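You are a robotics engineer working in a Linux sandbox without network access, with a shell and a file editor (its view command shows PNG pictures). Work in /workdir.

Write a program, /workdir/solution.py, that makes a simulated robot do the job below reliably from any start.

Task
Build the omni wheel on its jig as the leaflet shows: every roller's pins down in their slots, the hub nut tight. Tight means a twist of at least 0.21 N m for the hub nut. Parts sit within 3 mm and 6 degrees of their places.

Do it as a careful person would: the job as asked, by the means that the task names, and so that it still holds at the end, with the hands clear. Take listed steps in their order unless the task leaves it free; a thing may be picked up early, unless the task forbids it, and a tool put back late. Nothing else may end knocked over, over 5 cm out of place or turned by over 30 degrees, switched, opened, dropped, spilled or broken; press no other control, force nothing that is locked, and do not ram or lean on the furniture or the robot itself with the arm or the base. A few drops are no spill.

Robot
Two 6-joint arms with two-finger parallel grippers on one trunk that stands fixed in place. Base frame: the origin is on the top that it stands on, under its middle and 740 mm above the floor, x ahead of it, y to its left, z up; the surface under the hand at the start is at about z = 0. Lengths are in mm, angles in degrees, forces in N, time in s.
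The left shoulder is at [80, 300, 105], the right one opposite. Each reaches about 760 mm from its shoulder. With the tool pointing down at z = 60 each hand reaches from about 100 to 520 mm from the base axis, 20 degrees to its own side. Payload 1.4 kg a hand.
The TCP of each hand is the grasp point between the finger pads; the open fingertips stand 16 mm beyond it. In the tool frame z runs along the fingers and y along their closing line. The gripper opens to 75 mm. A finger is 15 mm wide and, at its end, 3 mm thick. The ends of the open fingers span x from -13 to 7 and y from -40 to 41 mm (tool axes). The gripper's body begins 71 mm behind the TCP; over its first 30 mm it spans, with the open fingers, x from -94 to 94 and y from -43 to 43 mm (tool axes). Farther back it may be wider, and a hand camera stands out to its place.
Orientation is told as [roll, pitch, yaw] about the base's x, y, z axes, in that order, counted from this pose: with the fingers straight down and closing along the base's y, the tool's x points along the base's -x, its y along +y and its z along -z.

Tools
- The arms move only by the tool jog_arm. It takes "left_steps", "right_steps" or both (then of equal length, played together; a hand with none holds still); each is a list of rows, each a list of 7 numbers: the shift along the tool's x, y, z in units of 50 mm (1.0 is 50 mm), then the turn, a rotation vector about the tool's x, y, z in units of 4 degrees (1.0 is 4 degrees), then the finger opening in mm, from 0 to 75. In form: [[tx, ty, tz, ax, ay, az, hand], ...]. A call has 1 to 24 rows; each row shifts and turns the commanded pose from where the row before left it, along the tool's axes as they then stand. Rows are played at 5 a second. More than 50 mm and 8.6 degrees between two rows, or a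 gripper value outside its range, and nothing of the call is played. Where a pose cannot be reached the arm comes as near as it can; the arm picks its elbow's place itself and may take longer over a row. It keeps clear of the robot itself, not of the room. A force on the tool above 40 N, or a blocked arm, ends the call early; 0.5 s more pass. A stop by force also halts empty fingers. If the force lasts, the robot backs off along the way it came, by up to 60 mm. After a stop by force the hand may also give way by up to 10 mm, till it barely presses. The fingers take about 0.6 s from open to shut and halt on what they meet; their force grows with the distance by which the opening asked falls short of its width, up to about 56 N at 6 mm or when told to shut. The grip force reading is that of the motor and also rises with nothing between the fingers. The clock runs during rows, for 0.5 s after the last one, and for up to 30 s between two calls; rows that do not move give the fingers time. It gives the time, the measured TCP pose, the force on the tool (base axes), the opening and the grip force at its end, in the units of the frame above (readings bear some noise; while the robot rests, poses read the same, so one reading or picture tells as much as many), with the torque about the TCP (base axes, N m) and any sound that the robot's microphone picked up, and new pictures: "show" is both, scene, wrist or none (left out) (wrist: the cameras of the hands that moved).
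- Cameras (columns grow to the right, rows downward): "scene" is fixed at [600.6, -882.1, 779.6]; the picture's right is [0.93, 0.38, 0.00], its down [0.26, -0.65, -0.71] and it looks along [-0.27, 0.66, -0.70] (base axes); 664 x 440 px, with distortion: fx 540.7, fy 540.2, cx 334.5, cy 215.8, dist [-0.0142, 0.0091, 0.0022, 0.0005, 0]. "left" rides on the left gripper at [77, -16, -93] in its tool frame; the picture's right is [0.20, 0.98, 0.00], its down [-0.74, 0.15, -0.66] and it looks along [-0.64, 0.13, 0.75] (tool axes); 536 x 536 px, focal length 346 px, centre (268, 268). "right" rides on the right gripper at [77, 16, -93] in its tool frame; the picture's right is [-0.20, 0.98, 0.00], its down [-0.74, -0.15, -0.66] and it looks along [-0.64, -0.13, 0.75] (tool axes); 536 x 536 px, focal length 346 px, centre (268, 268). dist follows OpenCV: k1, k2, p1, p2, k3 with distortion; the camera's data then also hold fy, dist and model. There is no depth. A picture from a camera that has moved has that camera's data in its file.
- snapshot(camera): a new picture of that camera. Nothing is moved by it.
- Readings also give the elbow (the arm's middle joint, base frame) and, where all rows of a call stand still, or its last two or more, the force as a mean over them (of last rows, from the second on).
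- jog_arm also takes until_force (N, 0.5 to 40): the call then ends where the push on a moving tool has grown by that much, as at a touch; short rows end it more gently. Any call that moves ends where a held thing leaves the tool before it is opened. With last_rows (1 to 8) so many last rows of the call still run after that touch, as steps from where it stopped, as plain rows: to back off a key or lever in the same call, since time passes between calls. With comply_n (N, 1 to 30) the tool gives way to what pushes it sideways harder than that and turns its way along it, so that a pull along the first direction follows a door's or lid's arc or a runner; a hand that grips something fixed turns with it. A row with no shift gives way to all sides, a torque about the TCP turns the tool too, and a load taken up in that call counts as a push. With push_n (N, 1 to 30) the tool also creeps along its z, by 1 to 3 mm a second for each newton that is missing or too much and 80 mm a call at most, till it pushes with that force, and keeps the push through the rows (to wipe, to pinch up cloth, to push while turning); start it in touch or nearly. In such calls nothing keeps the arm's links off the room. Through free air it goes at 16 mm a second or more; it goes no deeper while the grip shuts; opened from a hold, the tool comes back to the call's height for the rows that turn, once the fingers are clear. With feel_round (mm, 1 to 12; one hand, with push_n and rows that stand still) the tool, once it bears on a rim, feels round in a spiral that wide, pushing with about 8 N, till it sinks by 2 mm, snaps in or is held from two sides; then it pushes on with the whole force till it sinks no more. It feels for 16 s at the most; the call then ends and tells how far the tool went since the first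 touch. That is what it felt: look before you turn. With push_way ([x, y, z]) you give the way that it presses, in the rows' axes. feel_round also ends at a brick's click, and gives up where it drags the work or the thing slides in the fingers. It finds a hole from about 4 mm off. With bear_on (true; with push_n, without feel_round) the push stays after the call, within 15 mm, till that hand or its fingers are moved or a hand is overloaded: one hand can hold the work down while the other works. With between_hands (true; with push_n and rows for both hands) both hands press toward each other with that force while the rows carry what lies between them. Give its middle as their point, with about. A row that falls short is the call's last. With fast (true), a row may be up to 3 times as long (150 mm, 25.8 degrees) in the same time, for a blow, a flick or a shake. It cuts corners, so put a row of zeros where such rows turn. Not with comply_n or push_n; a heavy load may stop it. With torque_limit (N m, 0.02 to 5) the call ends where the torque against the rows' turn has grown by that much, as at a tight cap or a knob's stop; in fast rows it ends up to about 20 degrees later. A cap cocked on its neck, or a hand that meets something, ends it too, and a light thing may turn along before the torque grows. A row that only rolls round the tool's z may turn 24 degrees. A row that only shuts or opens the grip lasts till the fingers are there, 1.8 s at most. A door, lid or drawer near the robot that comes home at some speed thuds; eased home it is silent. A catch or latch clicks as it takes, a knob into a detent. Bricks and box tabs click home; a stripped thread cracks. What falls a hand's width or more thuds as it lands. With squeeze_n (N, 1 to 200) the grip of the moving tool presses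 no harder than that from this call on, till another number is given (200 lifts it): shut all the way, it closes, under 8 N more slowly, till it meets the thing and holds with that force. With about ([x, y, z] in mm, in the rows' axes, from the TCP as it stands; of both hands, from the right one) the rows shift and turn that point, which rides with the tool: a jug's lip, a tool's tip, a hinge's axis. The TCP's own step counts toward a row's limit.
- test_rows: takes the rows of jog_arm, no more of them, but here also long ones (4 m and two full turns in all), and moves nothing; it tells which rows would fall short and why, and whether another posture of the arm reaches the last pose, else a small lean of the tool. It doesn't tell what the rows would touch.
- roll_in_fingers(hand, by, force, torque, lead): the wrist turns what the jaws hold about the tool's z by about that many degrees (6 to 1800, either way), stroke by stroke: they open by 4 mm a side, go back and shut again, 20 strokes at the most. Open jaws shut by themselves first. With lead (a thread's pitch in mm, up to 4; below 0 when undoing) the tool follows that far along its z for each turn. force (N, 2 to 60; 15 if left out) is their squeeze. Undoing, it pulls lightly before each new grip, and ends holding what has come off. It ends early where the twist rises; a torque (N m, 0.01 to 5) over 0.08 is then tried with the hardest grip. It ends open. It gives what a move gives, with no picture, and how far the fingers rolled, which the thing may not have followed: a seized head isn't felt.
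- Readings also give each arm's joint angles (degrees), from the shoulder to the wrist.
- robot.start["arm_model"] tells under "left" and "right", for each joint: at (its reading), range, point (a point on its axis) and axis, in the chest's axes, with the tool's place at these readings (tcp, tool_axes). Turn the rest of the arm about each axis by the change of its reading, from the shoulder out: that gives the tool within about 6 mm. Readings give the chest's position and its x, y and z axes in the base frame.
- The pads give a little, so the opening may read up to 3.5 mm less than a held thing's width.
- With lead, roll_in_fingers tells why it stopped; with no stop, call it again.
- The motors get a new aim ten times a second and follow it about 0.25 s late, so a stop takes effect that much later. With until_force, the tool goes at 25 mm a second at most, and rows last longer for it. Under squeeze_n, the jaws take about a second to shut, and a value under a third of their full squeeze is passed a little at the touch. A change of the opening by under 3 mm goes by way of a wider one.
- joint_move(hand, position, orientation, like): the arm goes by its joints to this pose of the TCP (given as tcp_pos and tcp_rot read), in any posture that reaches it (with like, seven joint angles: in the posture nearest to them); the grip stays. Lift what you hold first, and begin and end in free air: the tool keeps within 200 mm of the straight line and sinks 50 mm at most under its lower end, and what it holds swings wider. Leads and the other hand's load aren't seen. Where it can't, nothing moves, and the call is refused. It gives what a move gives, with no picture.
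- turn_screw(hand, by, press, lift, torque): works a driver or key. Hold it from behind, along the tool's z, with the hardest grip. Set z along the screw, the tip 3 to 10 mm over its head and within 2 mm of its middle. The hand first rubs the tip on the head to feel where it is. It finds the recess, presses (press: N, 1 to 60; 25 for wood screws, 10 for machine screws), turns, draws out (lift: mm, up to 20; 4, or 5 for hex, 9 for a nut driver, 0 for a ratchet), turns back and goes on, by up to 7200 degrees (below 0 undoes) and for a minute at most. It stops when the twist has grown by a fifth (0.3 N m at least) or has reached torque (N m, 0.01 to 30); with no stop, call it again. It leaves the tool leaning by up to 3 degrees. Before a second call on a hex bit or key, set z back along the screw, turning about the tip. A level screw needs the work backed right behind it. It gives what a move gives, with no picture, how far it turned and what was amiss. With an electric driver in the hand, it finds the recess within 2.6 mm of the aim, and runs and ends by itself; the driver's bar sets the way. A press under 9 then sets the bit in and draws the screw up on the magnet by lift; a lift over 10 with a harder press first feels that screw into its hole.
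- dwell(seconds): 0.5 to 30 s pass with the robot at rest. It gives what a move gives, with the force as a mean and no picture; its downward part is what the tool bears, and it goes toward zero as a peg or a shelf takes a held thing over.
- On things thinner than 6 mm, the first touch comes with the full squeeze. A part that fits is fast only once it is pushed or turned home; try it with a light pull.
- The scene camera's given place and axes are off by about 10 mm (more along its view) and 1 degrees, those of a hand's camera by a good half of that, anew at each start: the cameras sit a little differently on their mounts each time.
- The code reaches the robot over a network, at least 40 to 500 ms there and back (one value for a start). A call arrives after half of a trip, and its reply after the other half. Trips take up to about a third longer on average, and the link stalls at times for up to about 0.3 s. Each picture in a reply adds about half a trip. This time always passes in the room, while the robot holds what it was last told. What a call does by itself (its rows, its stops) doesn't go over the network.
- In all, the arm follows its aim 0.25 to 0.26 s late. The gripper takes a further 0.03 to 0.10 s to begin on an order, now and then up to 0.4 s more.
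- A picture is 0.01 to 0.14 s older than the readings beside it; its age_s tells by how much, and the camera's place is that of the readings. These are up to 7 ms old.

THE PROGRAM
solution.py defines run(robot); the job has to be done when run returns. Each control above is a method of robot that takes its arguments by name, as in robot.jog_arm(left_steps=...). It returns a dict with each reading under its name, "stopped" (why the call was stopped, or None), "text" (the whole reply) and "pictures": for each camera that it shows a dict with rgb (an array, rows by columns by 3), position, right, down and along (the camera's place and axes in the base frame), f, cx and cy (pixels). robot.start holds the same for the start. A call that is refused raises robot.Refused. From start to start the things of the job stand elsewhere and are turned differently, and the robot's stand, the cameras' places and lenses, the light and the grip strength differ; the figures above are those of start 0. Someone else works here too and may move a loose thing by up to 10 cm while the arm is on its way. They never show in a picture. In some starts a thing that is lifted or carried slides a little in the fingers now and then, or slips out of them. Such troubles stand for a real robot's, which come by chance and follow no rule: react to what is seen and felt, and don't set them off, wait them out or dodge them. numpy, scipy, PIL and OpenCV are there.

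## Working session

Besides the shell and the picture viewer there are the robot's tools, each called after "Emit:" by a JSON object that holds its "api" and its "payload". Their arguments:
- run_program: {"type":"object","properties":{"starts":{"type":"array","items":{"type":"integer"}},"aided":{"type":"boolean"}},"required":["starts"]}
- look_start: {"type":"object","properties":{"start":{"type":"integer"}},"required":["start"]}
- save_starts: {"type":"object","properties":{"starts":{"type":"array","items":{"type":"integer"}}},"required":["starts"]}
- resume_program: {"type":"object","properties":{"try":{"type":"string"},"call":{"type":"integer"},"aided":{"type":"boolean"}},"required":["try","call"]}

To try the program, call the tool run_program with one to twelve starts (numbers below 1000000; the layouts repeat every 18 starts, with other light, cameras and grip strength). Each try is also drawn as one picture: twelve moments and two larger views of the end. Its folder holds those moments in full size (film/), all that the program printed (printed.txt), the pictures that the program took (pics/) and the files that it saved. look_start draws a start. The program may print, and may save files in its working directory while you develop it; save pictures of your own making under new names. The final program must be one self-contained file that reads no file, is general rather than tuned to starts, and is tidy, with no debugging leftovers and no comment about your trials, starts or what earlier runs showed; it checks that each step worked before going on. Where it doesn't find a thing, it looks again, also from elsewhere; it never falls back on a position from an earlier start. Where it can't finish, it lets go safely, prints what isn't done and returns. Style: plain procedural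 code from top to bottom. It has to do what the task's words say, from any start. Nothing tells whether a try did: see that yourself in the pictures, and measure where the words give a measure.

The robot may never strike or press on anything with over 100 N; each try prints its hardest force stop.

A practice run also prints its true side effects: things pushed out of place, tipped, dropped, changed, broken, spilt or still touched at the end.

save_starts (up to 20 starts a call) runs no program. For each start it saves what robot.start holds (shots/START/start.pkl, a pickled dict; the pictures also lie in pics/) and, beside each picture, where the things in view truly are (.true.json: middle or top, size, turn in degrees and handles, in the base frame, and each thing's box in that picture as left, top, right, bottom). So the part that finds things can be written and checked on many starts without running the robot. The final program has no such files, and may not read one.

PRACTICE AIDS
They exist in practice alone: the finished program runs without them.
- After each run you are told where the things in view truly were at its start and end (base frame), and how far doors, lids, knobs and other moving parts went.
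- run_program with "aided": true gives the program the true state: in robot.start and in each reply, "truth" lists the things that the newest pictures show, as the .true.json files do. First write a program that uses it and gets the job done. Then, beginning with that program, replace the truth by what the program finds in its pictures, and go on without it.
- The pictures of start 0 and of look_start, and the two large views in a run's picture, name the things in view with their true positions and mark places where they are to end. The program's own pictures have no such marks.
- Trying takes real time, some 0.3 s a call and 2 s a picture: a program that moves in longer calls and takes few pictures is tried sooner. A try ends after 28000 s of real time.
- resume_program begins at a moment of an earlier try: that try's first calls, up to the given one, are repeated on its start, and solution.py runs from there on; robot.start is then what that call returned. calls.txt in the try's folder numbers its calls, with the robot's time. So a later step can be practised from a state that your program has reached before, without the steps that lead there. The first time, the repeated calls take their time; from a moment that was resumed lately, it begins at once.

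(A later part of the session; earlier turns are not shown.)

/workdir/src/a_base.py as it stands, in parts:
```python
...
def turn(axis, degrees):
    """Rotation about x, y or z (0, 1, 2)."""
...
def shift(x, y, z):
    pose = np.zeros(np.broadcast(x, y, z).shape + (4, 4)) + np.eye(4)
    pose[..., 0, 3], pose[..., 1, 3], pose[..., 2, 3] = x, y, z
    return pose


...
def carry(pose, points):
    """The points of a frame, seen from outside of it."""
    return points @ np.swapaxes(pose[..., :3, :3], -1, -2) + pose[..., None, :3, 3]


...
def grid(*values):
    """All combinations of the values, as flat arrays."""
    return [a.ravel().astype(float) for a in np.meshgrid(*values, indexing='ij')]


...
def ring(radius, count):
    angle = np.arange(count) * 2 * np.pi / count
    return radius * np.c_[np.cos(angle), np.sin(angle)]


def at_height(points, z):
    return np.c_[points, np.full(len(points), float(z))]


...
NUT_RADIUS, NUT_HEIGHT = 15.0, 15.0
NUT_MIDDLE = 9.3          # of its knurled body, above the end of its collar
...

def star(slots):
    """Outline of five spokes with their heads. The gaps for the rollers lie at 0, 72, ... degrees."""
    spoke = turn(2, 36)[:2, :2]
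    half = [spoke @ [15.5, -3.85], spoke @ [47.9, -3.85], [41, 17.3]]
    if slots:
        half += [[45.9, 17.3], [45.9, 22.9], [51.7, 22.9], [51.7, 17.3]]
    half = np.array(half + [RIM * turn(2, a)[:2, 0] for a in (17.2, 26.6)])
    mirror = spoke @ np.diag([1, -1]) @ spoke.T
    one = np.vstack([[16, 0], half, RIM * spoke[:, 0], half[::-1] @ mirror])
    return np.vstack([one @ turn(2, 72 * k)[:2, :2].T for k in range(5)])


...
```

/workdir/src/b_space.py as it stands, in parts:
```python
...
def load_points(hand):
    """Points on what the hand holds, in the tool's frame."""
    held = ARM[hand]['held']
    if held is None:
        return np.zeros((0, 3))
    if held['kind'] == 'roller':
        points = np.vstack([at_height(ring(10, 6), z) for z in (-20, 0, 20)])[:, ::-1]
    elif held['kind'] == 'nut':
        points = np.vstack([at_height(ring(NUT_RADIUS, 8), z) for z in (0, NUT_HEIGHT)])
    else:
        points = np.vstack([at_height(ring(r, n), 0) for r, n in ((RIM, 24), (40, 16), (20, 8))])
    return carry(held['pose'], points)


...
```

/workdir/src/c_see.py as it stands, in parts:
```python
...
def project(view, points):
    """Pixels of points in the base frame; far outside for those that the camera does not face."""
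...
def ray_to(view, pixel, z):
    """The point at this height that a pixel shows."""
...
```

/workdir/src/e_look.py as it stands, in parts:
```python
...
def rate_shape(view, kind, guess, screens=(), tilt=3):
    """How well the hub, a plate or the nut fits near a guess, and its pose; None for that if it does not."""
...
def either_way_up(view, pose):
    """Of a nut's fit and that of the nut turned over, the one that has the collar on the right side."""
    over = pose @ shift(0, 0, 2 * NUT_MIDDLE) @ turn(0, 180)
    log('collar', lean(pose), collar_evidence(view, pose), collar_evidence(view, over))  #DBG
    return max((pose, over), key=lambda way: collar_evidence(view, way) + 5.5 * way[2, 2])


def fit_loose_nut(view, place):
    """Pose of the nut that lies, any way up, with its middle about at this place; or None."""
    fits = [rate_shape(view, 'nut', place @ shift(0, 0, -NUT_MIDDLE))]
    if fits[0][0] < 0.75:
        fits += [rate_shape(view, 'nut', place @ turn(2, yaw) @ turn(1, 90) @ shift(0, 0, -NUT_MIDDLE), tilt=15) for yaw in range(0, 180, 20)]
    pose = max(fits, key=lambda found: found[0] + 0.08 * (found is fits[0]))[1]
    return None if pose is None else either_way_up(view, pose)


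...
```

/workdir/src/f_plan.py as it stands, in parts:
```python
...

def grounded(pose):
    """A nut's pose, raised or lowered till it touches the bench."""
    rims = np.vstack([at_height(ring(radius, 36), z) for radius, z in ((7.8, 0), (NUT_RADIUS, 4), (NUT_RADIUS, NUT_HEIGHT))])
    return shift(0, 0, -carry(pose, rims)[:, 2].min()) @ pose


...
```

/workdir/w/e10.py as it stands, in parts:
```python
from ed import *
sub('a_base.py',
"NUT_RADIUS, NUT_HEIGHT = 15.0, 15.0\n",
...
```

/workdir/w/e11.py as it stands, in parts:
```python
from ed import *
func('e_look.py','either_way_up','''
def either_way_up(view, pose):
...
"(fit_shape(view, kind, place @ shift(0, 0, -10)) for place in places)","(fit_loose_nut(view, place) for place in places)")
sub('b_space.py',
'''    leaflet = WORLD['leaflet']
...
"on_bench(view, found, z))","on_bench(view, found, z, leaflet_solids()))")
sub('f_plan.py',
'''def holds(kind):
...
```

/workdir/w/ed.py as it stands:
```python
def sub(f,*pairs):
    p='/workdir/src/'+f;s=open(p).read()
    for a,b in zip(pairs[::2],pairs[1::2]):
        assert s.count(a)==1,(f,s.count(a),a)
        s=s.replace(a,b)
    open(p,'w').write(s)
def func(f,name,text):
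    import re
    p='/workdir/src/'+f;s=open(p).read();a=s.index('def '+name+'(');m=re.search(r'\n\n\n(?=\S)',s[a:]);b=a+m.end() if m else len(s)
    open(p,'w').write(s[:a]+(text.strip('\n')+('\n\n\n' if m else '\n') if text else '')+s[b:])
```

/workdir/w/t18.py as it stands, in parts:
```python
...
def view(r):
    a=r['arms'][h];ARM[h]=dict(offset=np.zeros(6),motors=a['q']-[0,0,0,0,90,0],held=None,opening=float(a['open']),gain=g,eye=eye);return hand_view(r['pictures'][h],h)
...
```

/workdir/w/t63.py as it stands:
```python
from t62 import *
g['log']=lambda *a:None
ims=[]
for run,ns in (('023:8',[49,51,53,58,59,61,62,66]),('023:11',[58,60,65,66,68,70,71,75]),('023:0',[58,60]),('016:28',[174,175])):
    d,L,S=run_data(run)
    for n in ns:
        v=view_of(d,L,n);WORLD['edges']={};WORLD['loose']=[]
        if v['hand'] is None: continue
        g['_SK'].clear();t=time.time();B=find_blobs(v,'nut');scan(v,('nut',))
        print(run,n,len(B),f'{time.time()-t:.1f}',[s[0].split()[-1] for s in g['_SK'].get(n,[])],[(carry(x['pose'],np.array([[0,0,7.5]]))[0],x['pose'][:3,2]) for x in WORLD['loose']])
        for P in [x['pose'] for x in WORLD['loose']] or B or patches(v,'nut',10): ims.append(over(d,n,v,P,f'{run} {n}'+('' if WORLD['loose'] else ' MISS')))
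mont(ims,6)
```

View /workdir/w/a.png

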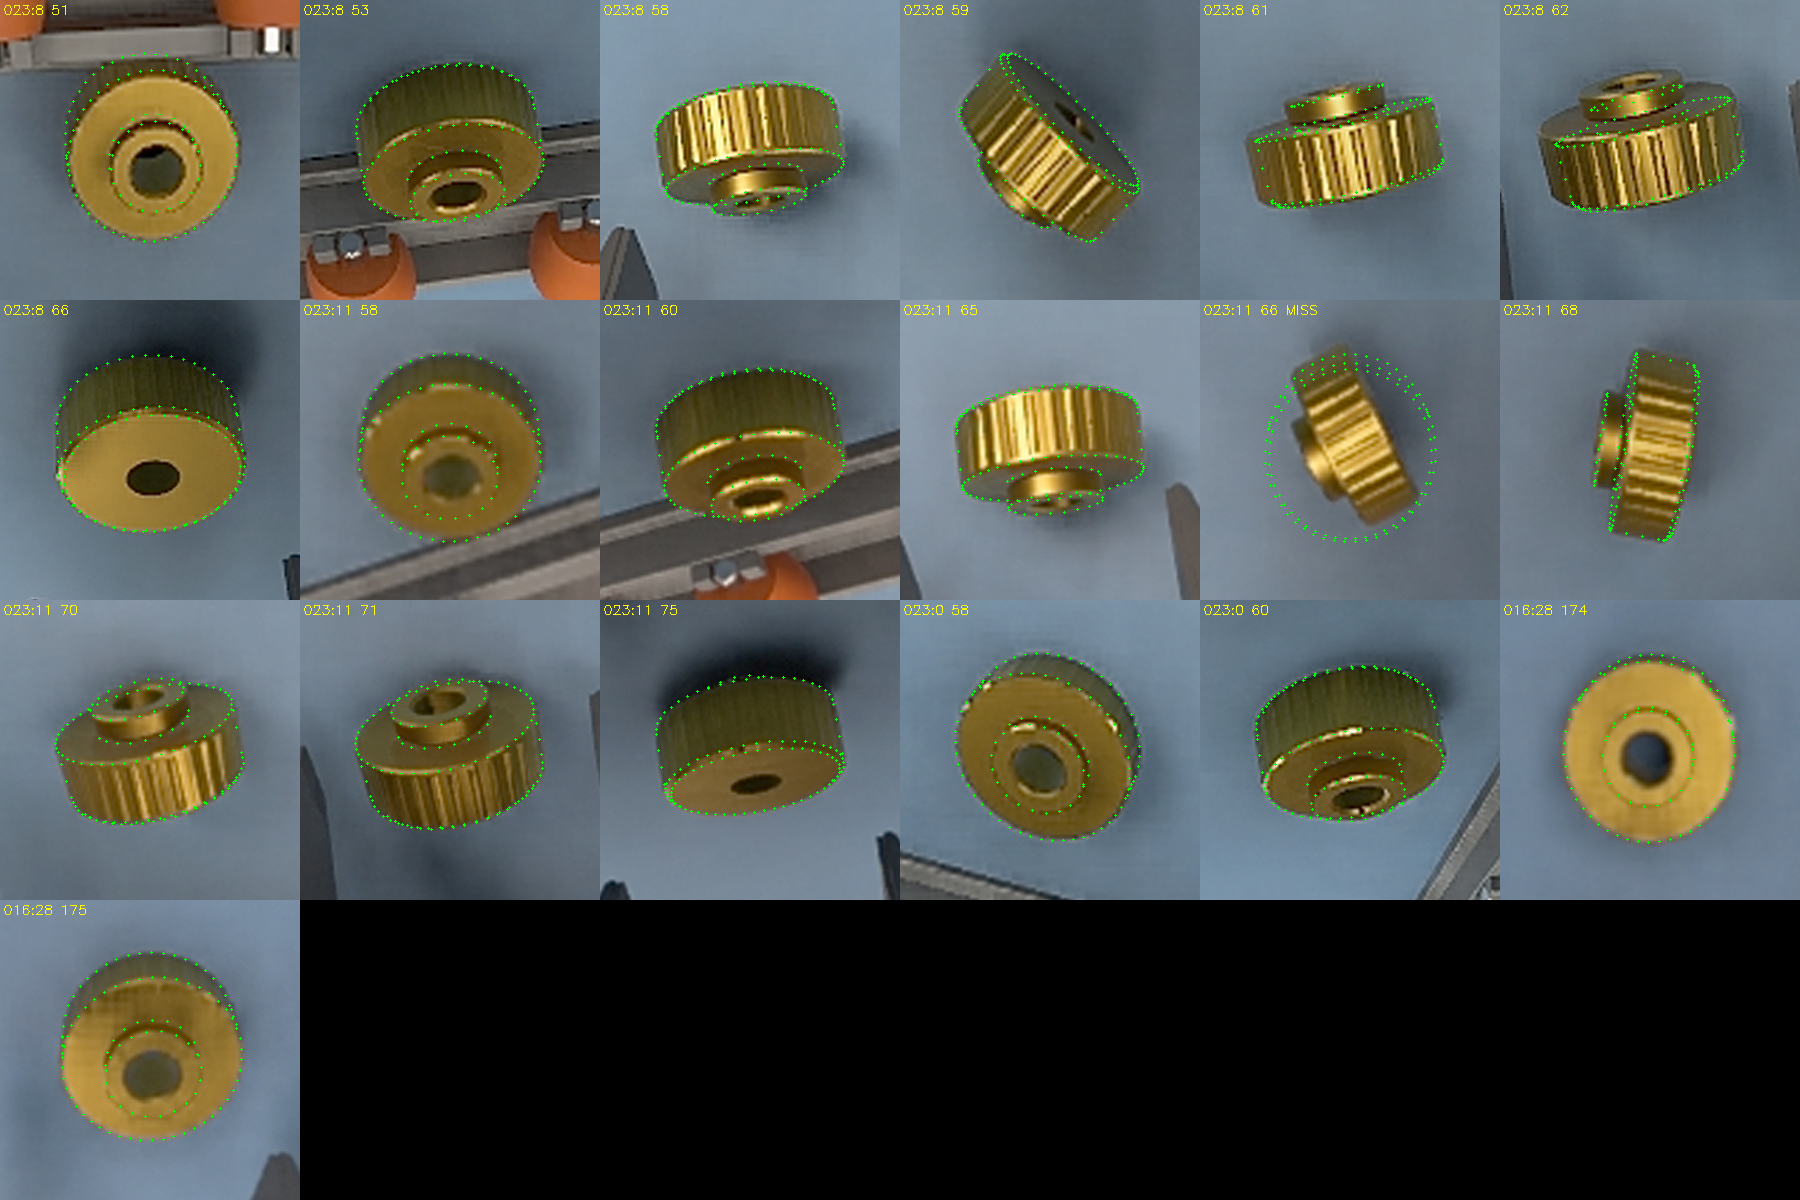

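```bash
cd /workdir/w; cat > e12.py <<'E'
from ed import *
func('e_look.py','fit_loose_nut','''
def brass_overlap(view, pose):
    """How well the nut's silhouette in this pose and the brass about it cover each other."""
    pixels = project(view, carry(pose, NUT_RIMS))
    inside, about = (cv2.fillConvexPoly(np.zeros_like(view['brass']), cv2.convexHull(np.int32(corners + 0.5)), 1) > 0
                     for corners in (pixels, 2 * pixels - pixels.mean(0)))
    return view['brass'][inside].sum() / (inside.sum() + view['brass'][about & ~inside].sum() + 1)


def fit_loose_nut(view, place):
    """Pose of the nut that lies, any way up, with its middle about at this place; or None."""
    fits = [rate_shape(view, 'nut', place @ shift(0, 0, -NUT_MIDDLE))]
    if fits[0][0] < 0.75:
        yaw, tilt = grid(np.arange(0, 360, 10), (30, 60, 90, 120))
        higher = shift(*ray_to(view, project(view, place[None, :3, 3])[0], place[2, 3] + 5))
        guesses = higher @ turn(2, yaw) @ turn(1, tilt) @ shift(0, 0, -NUT_MIDDLE)
        fits += [rate_shape(view, 'nut', guess, tilt=8) for guess in sorted(guesses, key=lambda guess: -brass_overlap(view, guess))[:8]]
    fits = [(share + brass_overlap(view, pose) + 0.08 * (k == 0), pose) for k, (share, pose) in enumerate(fits) if pose is not None]
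    return either_way_up(view, max(fits, key=lambda found: found[0])[1]) if fits else None
''')
sub('a_base.py',"\n\ndef star(slots):","""NUT_RIMS = np.vstack([at_height(ring(radius, 36), z) for radius, z in ((7.8, 0), (NUT_RADIUS, 4), (NUT_RADIUS, NUT_HEIGHT))])


def star(slots):""")
func('f_plan.py','grounded','''
def grounded(pose):
    """A nut's pose, raised or lowered till it touches the bench."""
    return shift(0, 0, -carry(pose, NUT_RIMS)[:, 2].min()) @ pose
''')
sub('b_space.py',"np.vstack([at_height(ring(NUT_RADIUS, 8), z) for z in (0, NUT_HEIGHT)])","NUT_RIMS[::4]")
E
python3 e12.py; sed -i "s/('016:28',\[174,175\])/('016:28',[174,175]),('022:74',[183,190])/" t63.py; python3 t63.py
```

```text
023:8 49 0 0.0 [] []
023:8 51 1 1.7 ['0.74', '0.66', 'NONE', 'NONE', 'NONE', '0.61', 'NONE', '0.67', 'NONE'] [(array([ 479.0, -382.3,    8.0]), array([ 0.0,  0.0, -1.0]))]
023:8 53 1 0.2 ['0.80'] [(array([ 477.1, -383.0,    8.3]), array([ 0.1,  0.1, -1.0]))]
023:8 58 1 1.7 ['NONE', 'NONE', 'NONE', '0.63', 'NONE', 'NONE', 'NONE', 'NONE', 'NONE'] [(array([ 326.4, -380.2,    8.8]), array([0.1, 1.0, 0.0]))]
023:8 59 1 1.2 ['NONE', '0.84', '0.84', 'NONE', '0.86', '0.84', '0.85', 'NONE', 'NONE'] [(array([ 326.2, -383.0,   13.3]), array([-0.0,  1.0, -0.0]))]
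023:8 61 1 1.6 ['NONE', '0.78', '0.72', 'NONE', 'NONE', '0.80', 'NONE', 'NONE', 'NONE'] [(array([ 329.2, -380.1,   11.1]), array([-0.0,  1.0,  0.0]))]
023:8 62 1 1.4 ['NONE', 'NONE', '0.84', 'NONE', '0.83', 'NONE', '0.63', 'NONE', 'NONE'] [(array([ 329.1, -381.0,   14.9]), array([-0.0,  1.0, -0.0]))]
023:8 66 1 0.1 ['0.91'] [(array([ 391.8, -455.9,    8.1]), array([-0.0,  0.0,  1.0]))]
023:11 58 1 0.1 ['0.82'] [(array([ 385.3, -364.3,    7.9]), array([ 0.0,  0.0, -1.0]))]
023:11 60 1 0.1 ['0.81'] [(array([ 386.0, -363.6,    4.9]), array([ 0.0, -0.0, -1.0]))]
023:11 65 1 1.5 ['NONE', 'NONE', 'NONE', '0.84', 'NONE', 'NONE', 'NONE', '0.91', 'NONE'] [(array([ 296.4, -380.7,   14.4]), array([ 0.1,  1.0, -0.0]))]
023:11 66 1 1.7 ['NONE', '0.70', 'NONE', 'NONE', 'NONE', '0.81', 'NONE', 'NONE', 'NONE'] [(array([ 297.4, -382.5,   14.5]), array([ 0.1,  1.0, -0.1]))]
023:11 68 1 1.5 ['NONE', '0.82', '0.78', 'NONE', 'NONE', '0.65', '0.76', 'NONE', 'NONE'] [(array([ 298.3, -383.0,   11.8]), array([0.0, 1.0, 0.0]))]
023:11 70 1 1.7 ['NONE', 'NONE', 'NONE', 'NONE', '0.84', '0.84', '0.77', 'NONE', '0.75'] [(array([ 301.0, -383.1,   15.6]), array([ 0.1,  1.0, -0.0]))]
023:11 71 1 1.5 ['NONE', '0.71', '0.89', '0.84', 'NONE', '0.74', '0.87', 'NONE', 'NONE'] [(array([ 300.5, -382.4,   16.2]), array([ 0.1,  1.0, -0.0]))]
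023:11 75 1 0.1 ['0.90'] [(array([ 364.8, -531.9,    8.3]), array([0.0, 0.0, 1.0]))]
023:0 58 1 0.1 ['0.85'] [(array([ 506.9, -425.5,    9.7]), array([ 0.0,  0.0, -1.0]))]
023:0 60 1 0.2 ['0.79'] [(array([ 507.8, -424.3,    6.9]), array([ 0.0, -0.0, -1.0]))]
016:28 174 1 1.7 ['0.65', '0.76', '0.78', '0.70', '0.64', '0.78', '0.76', '0.63', '0.60'] [(array([  77.2, -103.7,    1.9]), array([-0.1, -0.8,  0.6]))]
016:28 175 1 0.2 ['0.80'] [(array([  78.3, -117.9,   13.0]), array([-0.0, -0.0, -1.0]))]
022:74 183 1 1.7 ['NONE', '0.66', 'NONE', '0.67', '0.65', 'NONE', '0.65', 'NONE', '0.62'] [(array([ 14.0, -47.9,   9.0]), array([ 0.4,  0.9, -0.0]))]
022:74 190 1 1.5 ['NONE', 'NONE', 'NONE', 'NONE', '0.63', '0.65', 'NONE', 'NONE', 'NONE'] [(array([ 26.2, -43.1,   7.9]), array([ 0.4, -0.9,  0.0]))]
```

View /workdir/w/a.png

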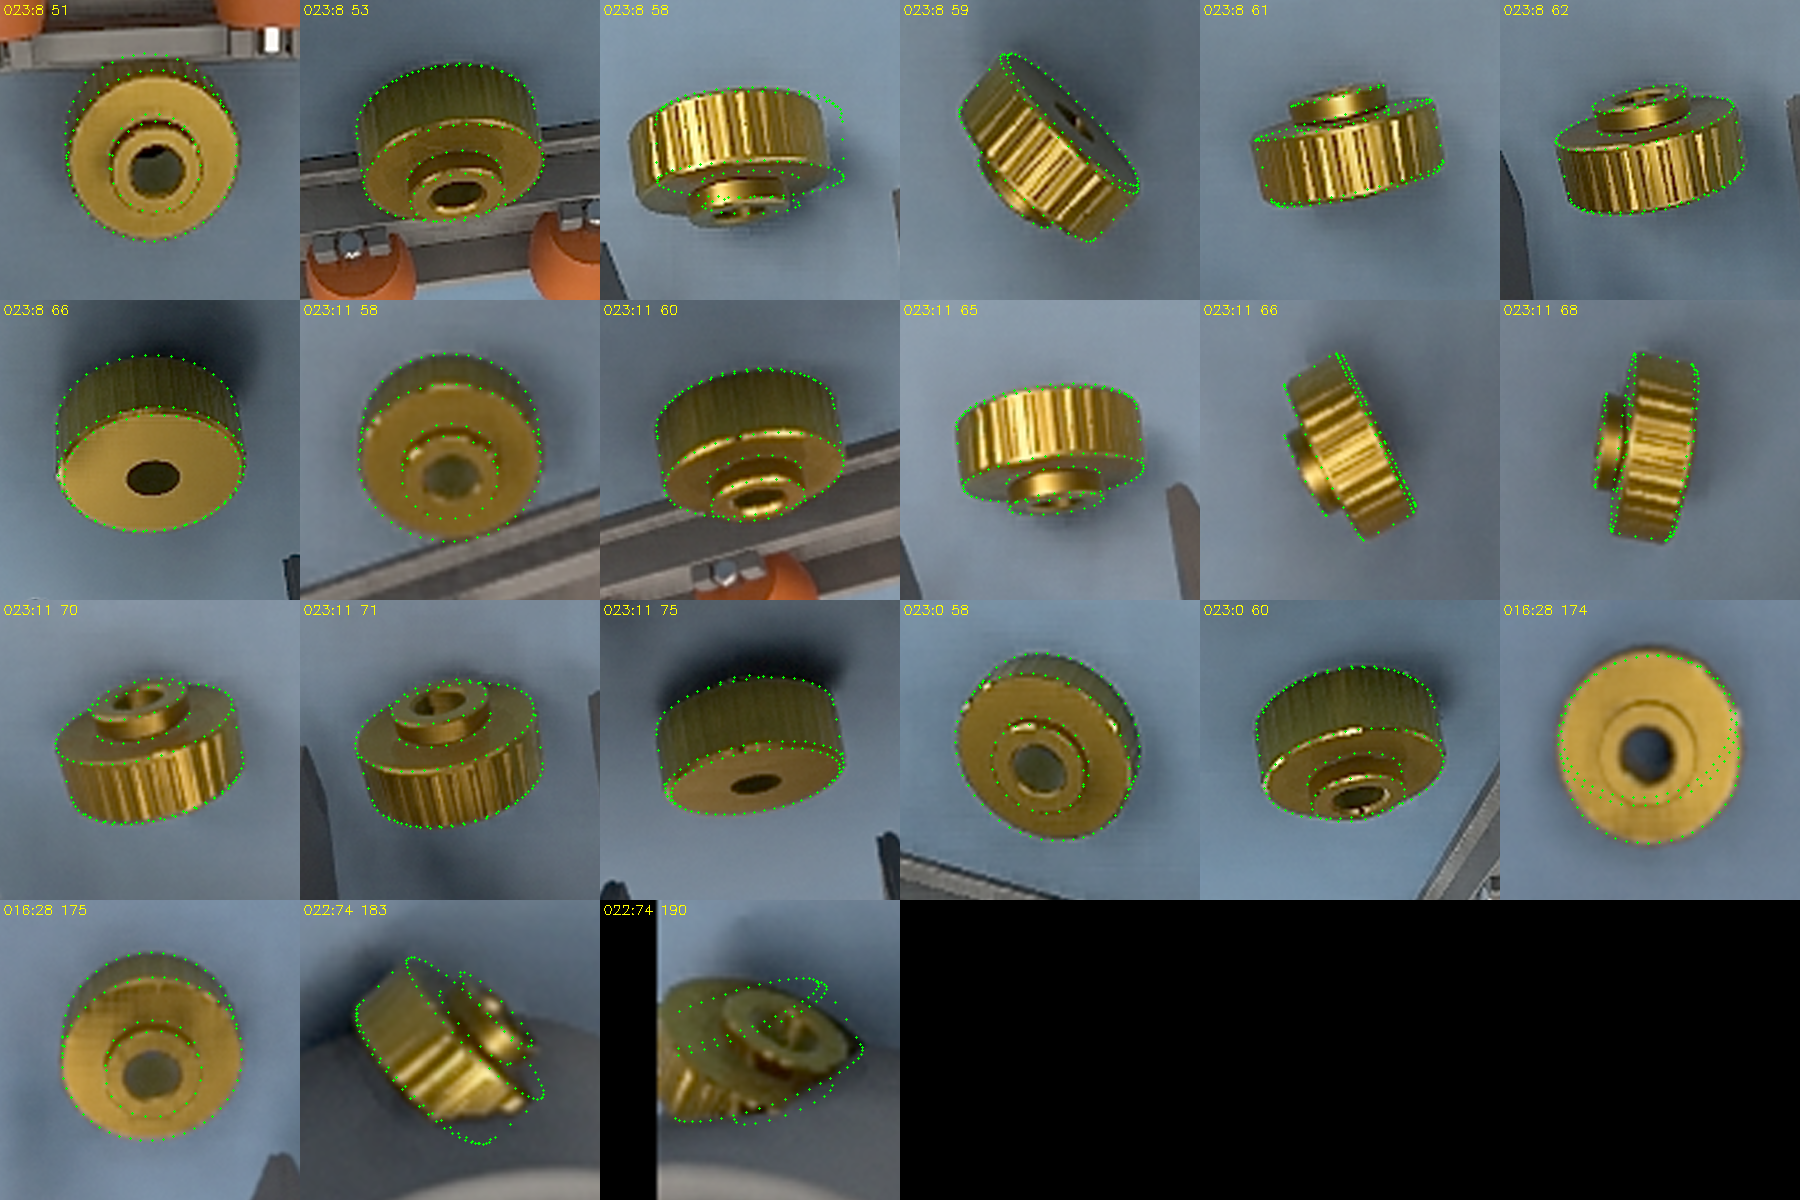

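```bash
cd /workdir; ls; ls src w; wc -l src/*.py; diff -rq src w/src_bak_1230
```

```text
__pycache__
pics
runs
shots
solution.py
src
start0
w
src:
a_base.py
b_space.py
c_see.py
d_move.py
e_look.py
f_plan.py
g_job.py
z_dbg.py

w:
a.png
a1.png
allfit.pkl
b.png
build.py
c.png
collar.pkl
d1.txt
d2.txt
dev.py
dry.py
dyn.pkl
e1.py
e10.py
e11.py
e12.py
e2.py
e3.py
ed.py
fake.py
fing.pkl
fit0.py
fits.pkl
harness_nut.txt
hubfit.pkl
kin.py
lint.py
m0.png
m1.png
m2.png
mont.py
mv.py
plot.py
rl.py
sc.py
show.py
sights.pkl
src_bak_0600
src_bak_0700
src_bak_1230
st1.py
st5.py
st6.py
st7.py
t1.py
t10.py
t11.py
t12.py
t13.py
t14.py
t15.py
t16.py
t17.py
t18.py
t19.py
t2.py
t20.py
t21.py
t22.py
t23.py
t24.py
t25.py
t26.py
t27.py
t28.py
t29.py
t3.py
t30.py
t31.py
t32.py
t33.py
t34.py
t35.py
t36.py
t37.py
t38.py
t39.py
t4.py
t40.py
t41.py
t42.py
t43.py
t44.py
t45.py
t46.py
t47.py
t48.py
t49.py
t5.py
t50.py
t51.py
t6.py
t60.py
t61.py
t62.py
t63.py
t7.py
t8.py
t9.py
tab.py
x1.py
x2.py
x3.py
xlib.py
xlib2.py
z1.py
z2.py
z74.py
zoom.py
   215 src/a_base.py
   225 src/b_space.py
   384 src/c_see.py
   167 src/d_move.py
   401 src/e_look.py
   206 src/f_plan.py
   567 src/g_job.py
    42 src/z_dbg.py
  2207 total
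Files src/a_base.py and w/src_bak_1230/a_base.py differ
Files src/b_space.py and w/src_bak_1230/b_space.py differ
Files src/c_see.py and w/src_bak_1230/c_see.py differ
Files src/e_look.py and w/src_bak_1230/e_look.py differ
Files src/f_plan.py and w/src_bak_1230/f_plan.py differ
Files src/g_job.py and w/src_bak_1230/g_job.py differ
```

```bash
cd /workdir; diff -ru w/src_bak_1230 src | head -700
```

```text
diff -ru w/src_bak_1230/a_base.py src/a_base.py
--- w/src_bak_1230/a_base.py	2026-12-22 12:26:07.406957411 +0000
+++ src/a_base.py	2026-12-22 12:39:17.275357208 +0000
@@ -99,6 +99,7 @@
 SHAFT_TOP = 116.0
 THREAD_START = 7.0        # the nut slides down the shaft to this height above the cover
 NUT_RADIUS, NUT_HEIGHT = 15.0, 15.0
+NUT_MIDDLE = 9.3          # of its knurled body, above the end of its collar
 BARREL, BARREL_END, BARREL_HALF = 11.0, 8.65, 16.5
 PIN_DEPTH = 4.0           # a seated roller's axis below the face with the slots
 IN_HOLDER = 16.0          # a roller's axis above the bench in its holder
@@ -106,6 +107,7 @@
 NAMES = {'roller': 'roller', 'middle': 'middle plate', 'cover': 'cover plate', 'nut': 'nut'}
 PLACES = {'hub': np.eye(4), 'middle': shift(0, 0, HUB_FACE) @ turn(2, 36),
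           'cover': shift(0, 0, HUB_FACE + MIDDLE_FACE) @ turn(2, 36), 'nut': shift(0, 0, HUB_FACE + MIDDLE_FACE + COVER_TOP)}
+NUT_RIMS = np.vstack([at_height(ring(radius, 36), z) for radius, z in ((7.8, 0), (NUT_RADIUS, 4), (NUT_RADIUS, NUT_HEIGHT))])
 
 
 def star(slots):
@@ -131,6 +133,7 @@
     'cover': [(star(False), 0, 8.3, 'btu'), (ring(17.4, 48), 8.3, COVER_TOP, 'ts'),
               (ring(6.27, 24), COVER_TOP, COVER_TOP, 'h')],
     'nut': [(ring(14.9, 48), 4.0, 14.2, 'bts'), (ring(14.1, 48), 14.2, NUT_HEIGHT, 't')],
+    'collar': [(ring(7.8, 40), 0, 4.0, 'bt')],
 }
 
 
diff -ru w/src_bak_1230/b_space.py src/b_space.py
--- w/src_bak_1230/b_space.py	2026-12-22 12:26:07.407011231 +0000
+++ src/b_space.py	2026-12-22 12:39:17.276392189 +0000
@@ -52,18 +52,21 @@
     return turn(2, 72 * k + 36 * layer) @ shift(ROLLER_CIRCLE, 0, z) @ turn(2, 90)
 
 
+def leaflet_solids():
+    """The leaflet and the wall behind it."""
+    leaflet = WORLD['leaflet']
+    return [solid(leaflet @ turn(0, -27) @ shift(0, 30, 150), (210, 30, 150), pad=7),
+            solid(leaflet @ shift(0, 150, 130), (210, 45, 135), pad=7),
+            solid(leaflet @ shift(0, 360, 400), (1500, 200, 600))]
+
+
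 def room_solids():
-    """The camera mast, the arms' feet, the leaflet and the wall behind it."""
+    """The camera mast, the arms' feet, the leaflet and the wall."""
     out = [post(shift(8, 0, 0), 47, 0, 45), post(shift(10, 0, 0), 32, 0, 110),
            post(shift(13, 0, 98) @ turn(1, -18.9), 20, 0, 500), solid(shift(-115, 0, 630), (60, 75, 75))]
     for hand in HANDS:
         out += [post(shift(*BASE[hand], 0), 48, 0, 100), solid(shift(*BASE[hand], 8), (38, 102, 10))]
-    leaflet = WORLD['leaflet']
-    if leaflet is not None:
-        out += [solid(leaflet @ turn(0, -27) @ shift(0, 30, 150), (210, 30, 150), pad=7),
-                solid(leaflet @ shift(0, 150, 130), (210, 45, 135), pad=7),
-                solid(leaflet @ shift(0, 360, 400), (1500, 200, 600))]
-    return out
+    return out + (leaflet_solids() if WORLD['leaflet'] is not None else [])
 
 
 def arm_solids(hand, posture):
@@ -118,7 +121,7 @@
     if held['kind'] == 'roller':
         points = np.vstack([at_height(ring(10, 6), z) for z in (-20, 0, 20)])[:, ::-1]
     elif held['kind'] == 'nut':
-        points = at_height(ring(NUT_RADIUS, 8), 0)
+        points = NUT_RIMS[::4]
     else:
         points = np.vstack([at_height(ring(r, n), 0) for r, n in ((RIM, 24), (40, 16), (20, 8))])
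     return carry(held['pose'], points)
diff -ru w/src_bak_1230/c_see.py src/c_see.py
--- w/src_bak_1230/c_see.py	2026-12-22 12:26:07.407036611 +0000
+++ src/c_see.py	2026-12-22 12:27:39.884080246 +0000
@@ -213,7 +213,7 @@
                 points = np.vstack([points, np.c_[radius * np.cos(angle), radius * np.sin(angle), z]])
                 tangents = np.vstack([tangents, np.tile([0, 0, 1], (len(z), 1))])
         seen = unhidden(kind, points, eye)
-        if kind != 'nut':
+        if kind not in ('nut', 'collar'):
             seen &= sample(covered, project(view, carry(pose, points)))[0] < 0.5
         for other, place in screens:
             seen &= unhidden(other, carry(inverse(place) @ pose, points), (inverse(place) @ view['pose'])[:3, 3])
@@ -328,18 +328,18 @@
     return [shift(0, 0, z) @ pose for score, pose in found[:2] if score > 0.25]
 
 
-def on_bench(view, poses, z):
-    """Which of these places are in reach and in plain sight, in front of the wall and the leaflet."""
+def on_bench(view, poses, z, solids):
+    """Which of these places are in reach and in plain sight, in front of these solids."""
     points = at_height(np.array([pose[:2, 3] for pose in poses]), z)
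     near = np.min([np.linalg.norm(points[:, :2] - BASE[hand], axis=1) for hand in HANDS], 0) < 860
-    return near & in_sight(view, points) & ~behind(view['pose'][:3, 3], points, room_solids())
+    return near & in_sight(view, points) & ~behind(view['pose'][:3, 3], points, solids)
 
 
 def find_plates(view, kind, centre, reach):
     """Likely places of the hub or a plate, the best first."""
     step = 2.0 if view['hand'] else 3.0
     found = match(view, centre, reach, step, plate_marks(kind), np.arange(0, 72, 6))
-    free = on_bench(view, [pose for _, pose in found], 50 if kind == 'hub' else 12)
+    free = on_bench(view, [pose for _, pose in found], 50 if kind == 'hub' else 12, room_solids())
     return [(score, pose) for (score, pose), ok in zip(found, free) if ok and score > (0.35 if view['hand'] else 0.55)]
 
 
@@ -363,7 +363,7 @@
     z = IN_HOLDER if kind == 'roller' else 10
     found = [place for place in patches(view, kind, z)
              if sample(view['bench'], project(view, at_height(ring(55, 24) + place[:2, 3], 0)), 0.5).mean() > 0.15]
-    return [place for place, ok in zip(found, on_bench(view, found, z)) if ok] if found else []
+    return [place for place, ok in zip(found, on_bench(view, found, z, leaflet_solids())) if ok] if found else []
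 
 
 def find_leaflet(view):
diff -ru w/src_bak_1230/e_look.py src/e_look.py
--- w/src_bak_1230/e_look.py	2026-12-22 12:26:07.407374411 +0000
+++ src/e_look.py	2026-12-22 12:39:17.274793488 +0000
@@ -30,10 +30,10 @@
     return sorted(HANDS, key=lambda hand: abs(np.linalg.norm(np.subtract(point[:2], BASE[hand])) - 300))
 
 
-def fit_shape(view, kind, guess, screens=()):
-    """Pose of the hub, a plate or the nut near a guess, or None."""
+def rate_shape(view, kind, guess, screens=(), tilt=3):
+    """How well the hub, a plate or the nut fits near a guess, and its pose; None for that if it does not."""
     outline, best = shape_outline(view, kind, screens), (0.6, None)
-    sigma = [10, 10, 10, 3, 3, 0.1 if kind == 'nut' else 6]
+    sigma = [10, 10, 10, tilt, tilt, 0.1 if kind == 'nut' else 6]
     for reach, yaws, spans in ((12, (0,), (4, 2, 2)), (36, (-4, 0, 4), (6, 4, 2, 2)), (60, (-8, -3, 3, 8), (8, 6, 4, 2, 2))):
         start = slide(view, outline, guess, reach, (0,) if kind == 'nut' else yaws)
         pose, share = fit(view, view['tones'], outline, guess, sigma, spans, start)
@@ -44,7 +44,47 @@
         if best[0] > 0.8:
             break
     sketch(view, pose if best[1] is None else best[1], outline, f'{kind} {share:.2f} {count} r{reach} ' + ('NONE' if best[1] is None else f'{best[0]:.2f}'))  #DBG
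-    return best[1]
+    return best
+
+
+def fit_shape(view, kind, guess, screens=()):
+    return rate_shape(view, kind, guess, screens)[1]
+
+
+def collar_evidence(view, pose):
+    """By how many points the edges of the nut's collar that show in this pose outnumber those that fail to."""
+    _, pixels, normals = drawn(view, pose, shape_outline(view, 'collar', [('nut', pose)]))
+    if not len(pixels):
+        return 0
+    offsets, found = edge_offsets(view['tones'], pixels, normals, 2)
+    return np.sum((found & (np.abs(offsets) < 1.2)) - 0.4)
+
+
+def either_way_up(view, pose):
+    """Of a nut's fit and that of the nut turned over, the one that has the collar on the right side."""
+    over = pose @ shift(0, 0, 2 * NUT_MIDDLE) @ turn(0, 180)
+    log('collar', lean(pose), collar_evidence(view, pose), collar_evidence(view, over))  #DBG
+    return max((pose, over), key=lambda way: collar_evidence(view, way) + 5.5 * way[2, 2])
+
+
+def brass_overlap(view, pose):
+    """How well the nut's silhouette in this pose and the brass about it cover each other."""
+    pixels = project(view, carry(pose, NUT_RIMS))
+    inside, about = (cv2.fillConvexPoly(np.zeros_like(view['brass']), cv2.convexHull(np.int32(corners + 0.5)), 1) > 0
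+                     for corners in (pixels, 2 * pixels - pixels.mean(0)))
+    return view['brass'][inside].sum() / (inside.sum() + view['brass'][about & ~inside].sum() + 1)
+
+
+def fit_loose_nut(view, place):
+    """Pose of the nut that lies, any way up, with its middle about at this place; or None."""
+    fits = [rate_shape(view, 'nut', place @ shift(0, 0, -NUT_MIDDLE))]
+    if fits[0][0] < 0.75:
+        yaw, tilt = grid(np.arange(0, 360, 10), (30, 60, 90, 120))
+        higher = shift(*ray_to(view, project(view, place[None, :3, 3])[0], place[2, 3] + 5))
+        guesses = higher @ turn(2, yaw) @ turn(1, tilt) @ shift(0, 0, -NUT_MIDDLE)
+        fits += [rate_shape(view, 'nut', guess, tilt=8) for guess in sorted(guesses, key=lambda guess: -brass_overlap(view, guess))[:8]]
+    fits = [(share + brass_overlap(view, pose) + 0.08 * (k == 0), pose) for k, (share, pose) in enumerate(fits) if pose is not None]
+    return either_way_up(view, max(fits, key=lambda found: found[0])[1]) if fits else None
 
 
 def fit_roller(view, guess, sigma, spans, bare=False):
@@ -102,7 +142,7 @@
             if part_of_wheel or (sure and np.linalg.norm(place[:3, 3] - eye) > 420):
                 continue
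             if sure and kind == 'nut':
-                place = fit_shape(view, kind, level(place, 0))
+                place = fit_loose_nut(view, place)
             elif sure:
                 place = fit_lying_roller(view, [place])
             if place is not None and -14 < place[2, 3] < 32:
@@ -261,7 +301,7 @@
         if places and kind == 'roller':
             found.append(fit_lying_roller(view, places))
         elif places:
-            found.append(next((pose for pose in (fit_shape(view, kind, place @ shift(0, 0, -10)) for place in places) if pose is not None), None))
+            found.append(next((pose for pose in (fit_loose_nut(view, place) for place in places) if pose is not None), None))
     return [pose for pose in found if pose is not None and on_wheel(pose)]
 
 
diff -ru w/src_bak_1230/f_plan.py src/f_plan.py
--- w/src_bak_1230/f_plan.py	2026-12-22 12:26:07.407066921 +0000
+++ src/f_plan.py	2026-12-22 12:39:17.276085979 +0000
@@ -3,11 +3,22 @@
 WIDTH = {'roller': 2 * BARREL, 'middle': 26.0, 'cover': 34.8, 'nut': 2 * NUT_RADIUS}
 SQUEEZE = {'roller': 30, 'middle': 35, 'cover': 30, 'nut': 25}
 STROKE_OPENING, PINCH_OPENING = 42, 50
+RIGHTING = {15: 0, 45: 6, 97: 25, 180: 60}     # tilts at which a toppled nut may be set down, and a cost for each
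 AWKWARD = 14              # a cost above which a thing had better be set down on the way and taken anew
 
 
-def holds(kind):
+def toppled(thing):
+    return thing['kind'] == 'nut' and lean(thing['pose']) > 45
+
+
+def holds(thing):
     """Ways to hold a thing: its poses in the tool's frame, and a cost for each."""
+    kind = thing['kind']
+    if toppled(thing):      # across its rim from any side, or else by its two faces
+        slant, height = grid(np.arange(-180, 180, 5), (NUT_MIDDLE, 4.5))
+        across = shift(1, 0, 10.5) @ DOWN @ turn(1, slant) @ shift(0, 0, -height)
+        by_faces = shift(1, 0, 10.5) @ turn(0, [90, -90]) @ shift(0, 0, -NUT_HEIGHT / 2)
+        return np.vstack([across, by_faces]), np.r_[NUT_MIDDLE - height, 6, 6]
     if kind == 'roller':
         slant, shallow = grid(np.arange(-10, 46, 5), (0, 1))
         return shift(-1, 0, 10 + 3 * shallow) @ DOWN @ turn(1, slant), np.abs(slant) / 5 + 8 * shallow
@@ -45,20 +56,22 @@
     """
     turns, turn_cost = spins(kind)
     tools = place @ turns[None] @ inverse(held)[:, None]
-    stations = posture_for(hand, np.array([tools, shift(0, 0, rise) @ tools, tools @ shift(0, 0, -28)]))
+    askew = np.abs(tools[..., 2, 1]) * (kind == 'nut')
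+    ok = (tools[..., 2, 2] < 0) & (askew < 0.3)
+    stations = posture_for(hand, np.array([tools[ok], shift(0, 0, rise) @ tools[ok], tools[ok] @ shift(0, 0, -28)]))
     room = slack(hand, stations).min(0)
-    ok = room > 1
-    cost = np.full(room.shape, np.inf)
+    ok[ok], postures, room = room > 1, stations[0][room > 1], room[room > 1]
+    cost = np.full(ok.shape, np.inf)
     if ok.any():
-        body, fingers = (gap.min(1) for gap in gaps(hand, stations[0][ok], opening, standing_solids(but)))
-        cost[ok] = (2.5 * np.maximum(4 - fingers, 0) ** 2 + 0.1 * np.maximum(16 - body, 0) ** 2 + 0.8 * np.maximum(6 - room[ok], 0) ** 2
-                    + np.abs(stations[0][ok, 4]) / 15 + shunned(hand, stations[0][ok]) + np.where((fingers < 0.3) | (body < 3), np.inf, 0))
-    return tools, cost + turn_cost
+        body, fingers = (gap.min(1) for gap in gaps(hand, postures, opening, standing_solids(but)))
+        cost[ok] = (2.5 * np.maximum(4 - fingers, 0) ** 2 + 0.1 * np.maximum(16 - body, 0) ** 2 + 0.8 * np.maximum(6 - room, 0) ** 2
+                    + np.abs(postures[:, 4]) / 15 + shunned(hand, postures) + np.where((fingers < 0.3) | (body < 3), np.inf, 0))
+    return tools, cost + turn_cost + 30 * askew
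 
 
 def take_costs(hand, thing, but=None):
     kind = thing['kind']
-    held, hold_cost = holds(kind)
+    held, hold_cost = holds(thing)
     tools, cost = grip_costs(hand, kind, resting(thing), held, put_rise(kind, thing['pose']), WIDTH[kind] + 8, but or thing)
     return tools, cost + hold_cost[:, None]
 
@@ -71,9 +84,16 @@
     return lean(thing['pose']) < (18 if thing['kind'] == 'nut' and not on_wheel(thing['pose']) else 7)
 
 
+def grounded(pose):
+    """A nut's pose, raised or lowered till it touches the bench."""
+    return shift(0, 0, -carry(pose, NUT_RIMS)[:, 2].min()) @ pose
+
+
 def resting(thing):
     """A loose thing's pose with the errors of tilt and height taken out, if it lies flat."""
     pose = thing['pose']
+    if toppled(thing):
+        return grounded(pose) if abs((pose - grounded(pose))[2, 3]) < 12 else pose
     if thing['kind'] != 'roller':
         return level(pose, 0) if lies_flat(thing) and abs(pose[2, 3]) < 12 else shift(0, 0, max(-pose[2, 3], 0)) @ pose
     if lies_flat(thing) and not on_wheel(pose):
@@ -104,7 +124,7 @@
 def transfer_costs(things, places, but=None):
     """How awkward it is to bring each thing to each place, with each hand and hold."""
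     kind = things[0]['kind']
-    held = holds(kind)[0]
+    held = holds(things[0])[0]
     costs = np.full((len(things), len(places), len(HANDS), len(held)), np.inf)
     for side, hand in enumerate(HANDS):
         takes = np.array([take_costs(hand, thing, but)[1].min(1) + 8 * thing['failed'] for thing in things])
@@ -173,7 +193,7 @@
 
 def plan_strokes(nut):
     """The hand and the hold that turn the nut best, the yaw at which a stroke begins and how far it goes."""
-    held, hold_cost = holds('nut')
+    held, hold_cost = holds(nut)
     plans = []
     for hand in HANDS:
         costs = grip_costs(hand, 'nut', WORLD['wheel'] @ PLACES['nut'], held, THREAD_START + 4, STROKE_OPENING, nut)[1]
diff -ru w/src_bak_1230/g_job.py src/g_job.py
--- w/src_bak_1230/g_job.py	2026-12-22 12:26:07.407392021 +0000
+++ src/g_job.py	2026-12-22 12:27:39.884817496 +0000
@@ -10,6 +10,8 @@
         pose = pose if share > 0.7 else None
     else:
         pose = fit_shape(view, thing['kind'], before)
+    if pose is not None and thing['kind'] == 'nut':
+        pose = either_way_up(view, pose)
     if pose is None:
         thing['sure'] = False
         scan(view, (thing['kind'],))
@@ -25,7 +27,8 @@
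 
 
 def holding(hand):
-    return ARM[hand]['held'] is not None and ARM[hand]['opening'] > min(WIDTH[ARM[hand]['held']['kind']] - 7, 15)
+    held = ARM[hand]['held']
+    return held is not None and ARM[hand]['opening'] > (9 if held['kind'] == 'nut' else 15)
 
 
 def see_held(view, bare=True):
@@ -99,7 +102,7 @@
 def take(robot, hand, thing, hold):
     """Picks a thing up. Tells whether the hand now holds it."""
     kind, arm = thing['kind'], ARM[hand]
-    held = holds(kind)[0][hold]
+    held = holds(thing)[0][hold]
     tools, cost = (a[hold] for a in take_costs(hand, thing))
     if not np.isfinite(cost.min()):
         return False
@@ -199,6 +202,26 @@
     set_down(robot, hand, places[:6])
 
 
+def right_nut(robot, thing):
+    """Takes a toppled nut and sets it down a stage nearer to upright.
+
+    From its face it goes onto its rim, and from there to a tilt at which it falls onto its collar.
+    Where neither can be done, it goes to a handier place as it lies.
+    """
+    survey(robot, ())
+    spots = sorted(bare_spots('nut'), key=lambda spot: apart(spot, thing['pose']) / 4 + min(
+        abs(np.linalg.norm(spot[:2, 3] - BASE[hand]) - 330) for hand in HANDS))
+    ways = [(tilt, spot @ turn(2, yaw) @ grounded(turn(1, tilt))) for spot in spots[:18:3] for yaw in range(0, 360, 30) for tilt in RIGHTING]
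+    costs = transfer_costs([thing], [place for _, place in ways], thing)[0] + np.reshape([RIGHTING[tilt] for tilt, _ in ways], (-1, 1, 1))
+    if not np.isfinite(costs).any():
+        raise RuntimeError('the nut has toppled where it cannot be taken')
+    way, side, hold = np.unravel_index(costs.argmin(), costs.shape)
+    log('RIGHTING', lean(thing['pose']), '->', ways[way][0], costs.min(), HANDS[side], hold, ways[way][1][:3, 3])  #DBG
+    prepare(robot, HANDS[side])
+    if take(robot, HANDS[side], thing, hold):
+        set_down(robot, HANDS[side], [ways[k][1] for k in np.argsort(costs[:, side, hold])[:6]])
+
+
 def fetch(robot, kind, slots, later=()):
     """Takes a thing that suits one of the slots, leaving those that the later slots need.
 
@@ -217,6 +240,8 @@
     far = min(np.linalg.norm(thing['pose'][:2, 3] - BASE[hand]) for hand in HANDS) > 580
     if far and easiest > 2 * AWKWARD and not in_holder(thing['pose']):
         return draw_nearer(robot, thing)
+    if toppled(thing):
+        return right_nut(robot, thing)
     if costs.min() > AWKWARD * (4 if kind == 'roller' else 1):     # on the bare bench a roller may roll away
         survey(robot, ())
         places = bare_spots(kind)
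```

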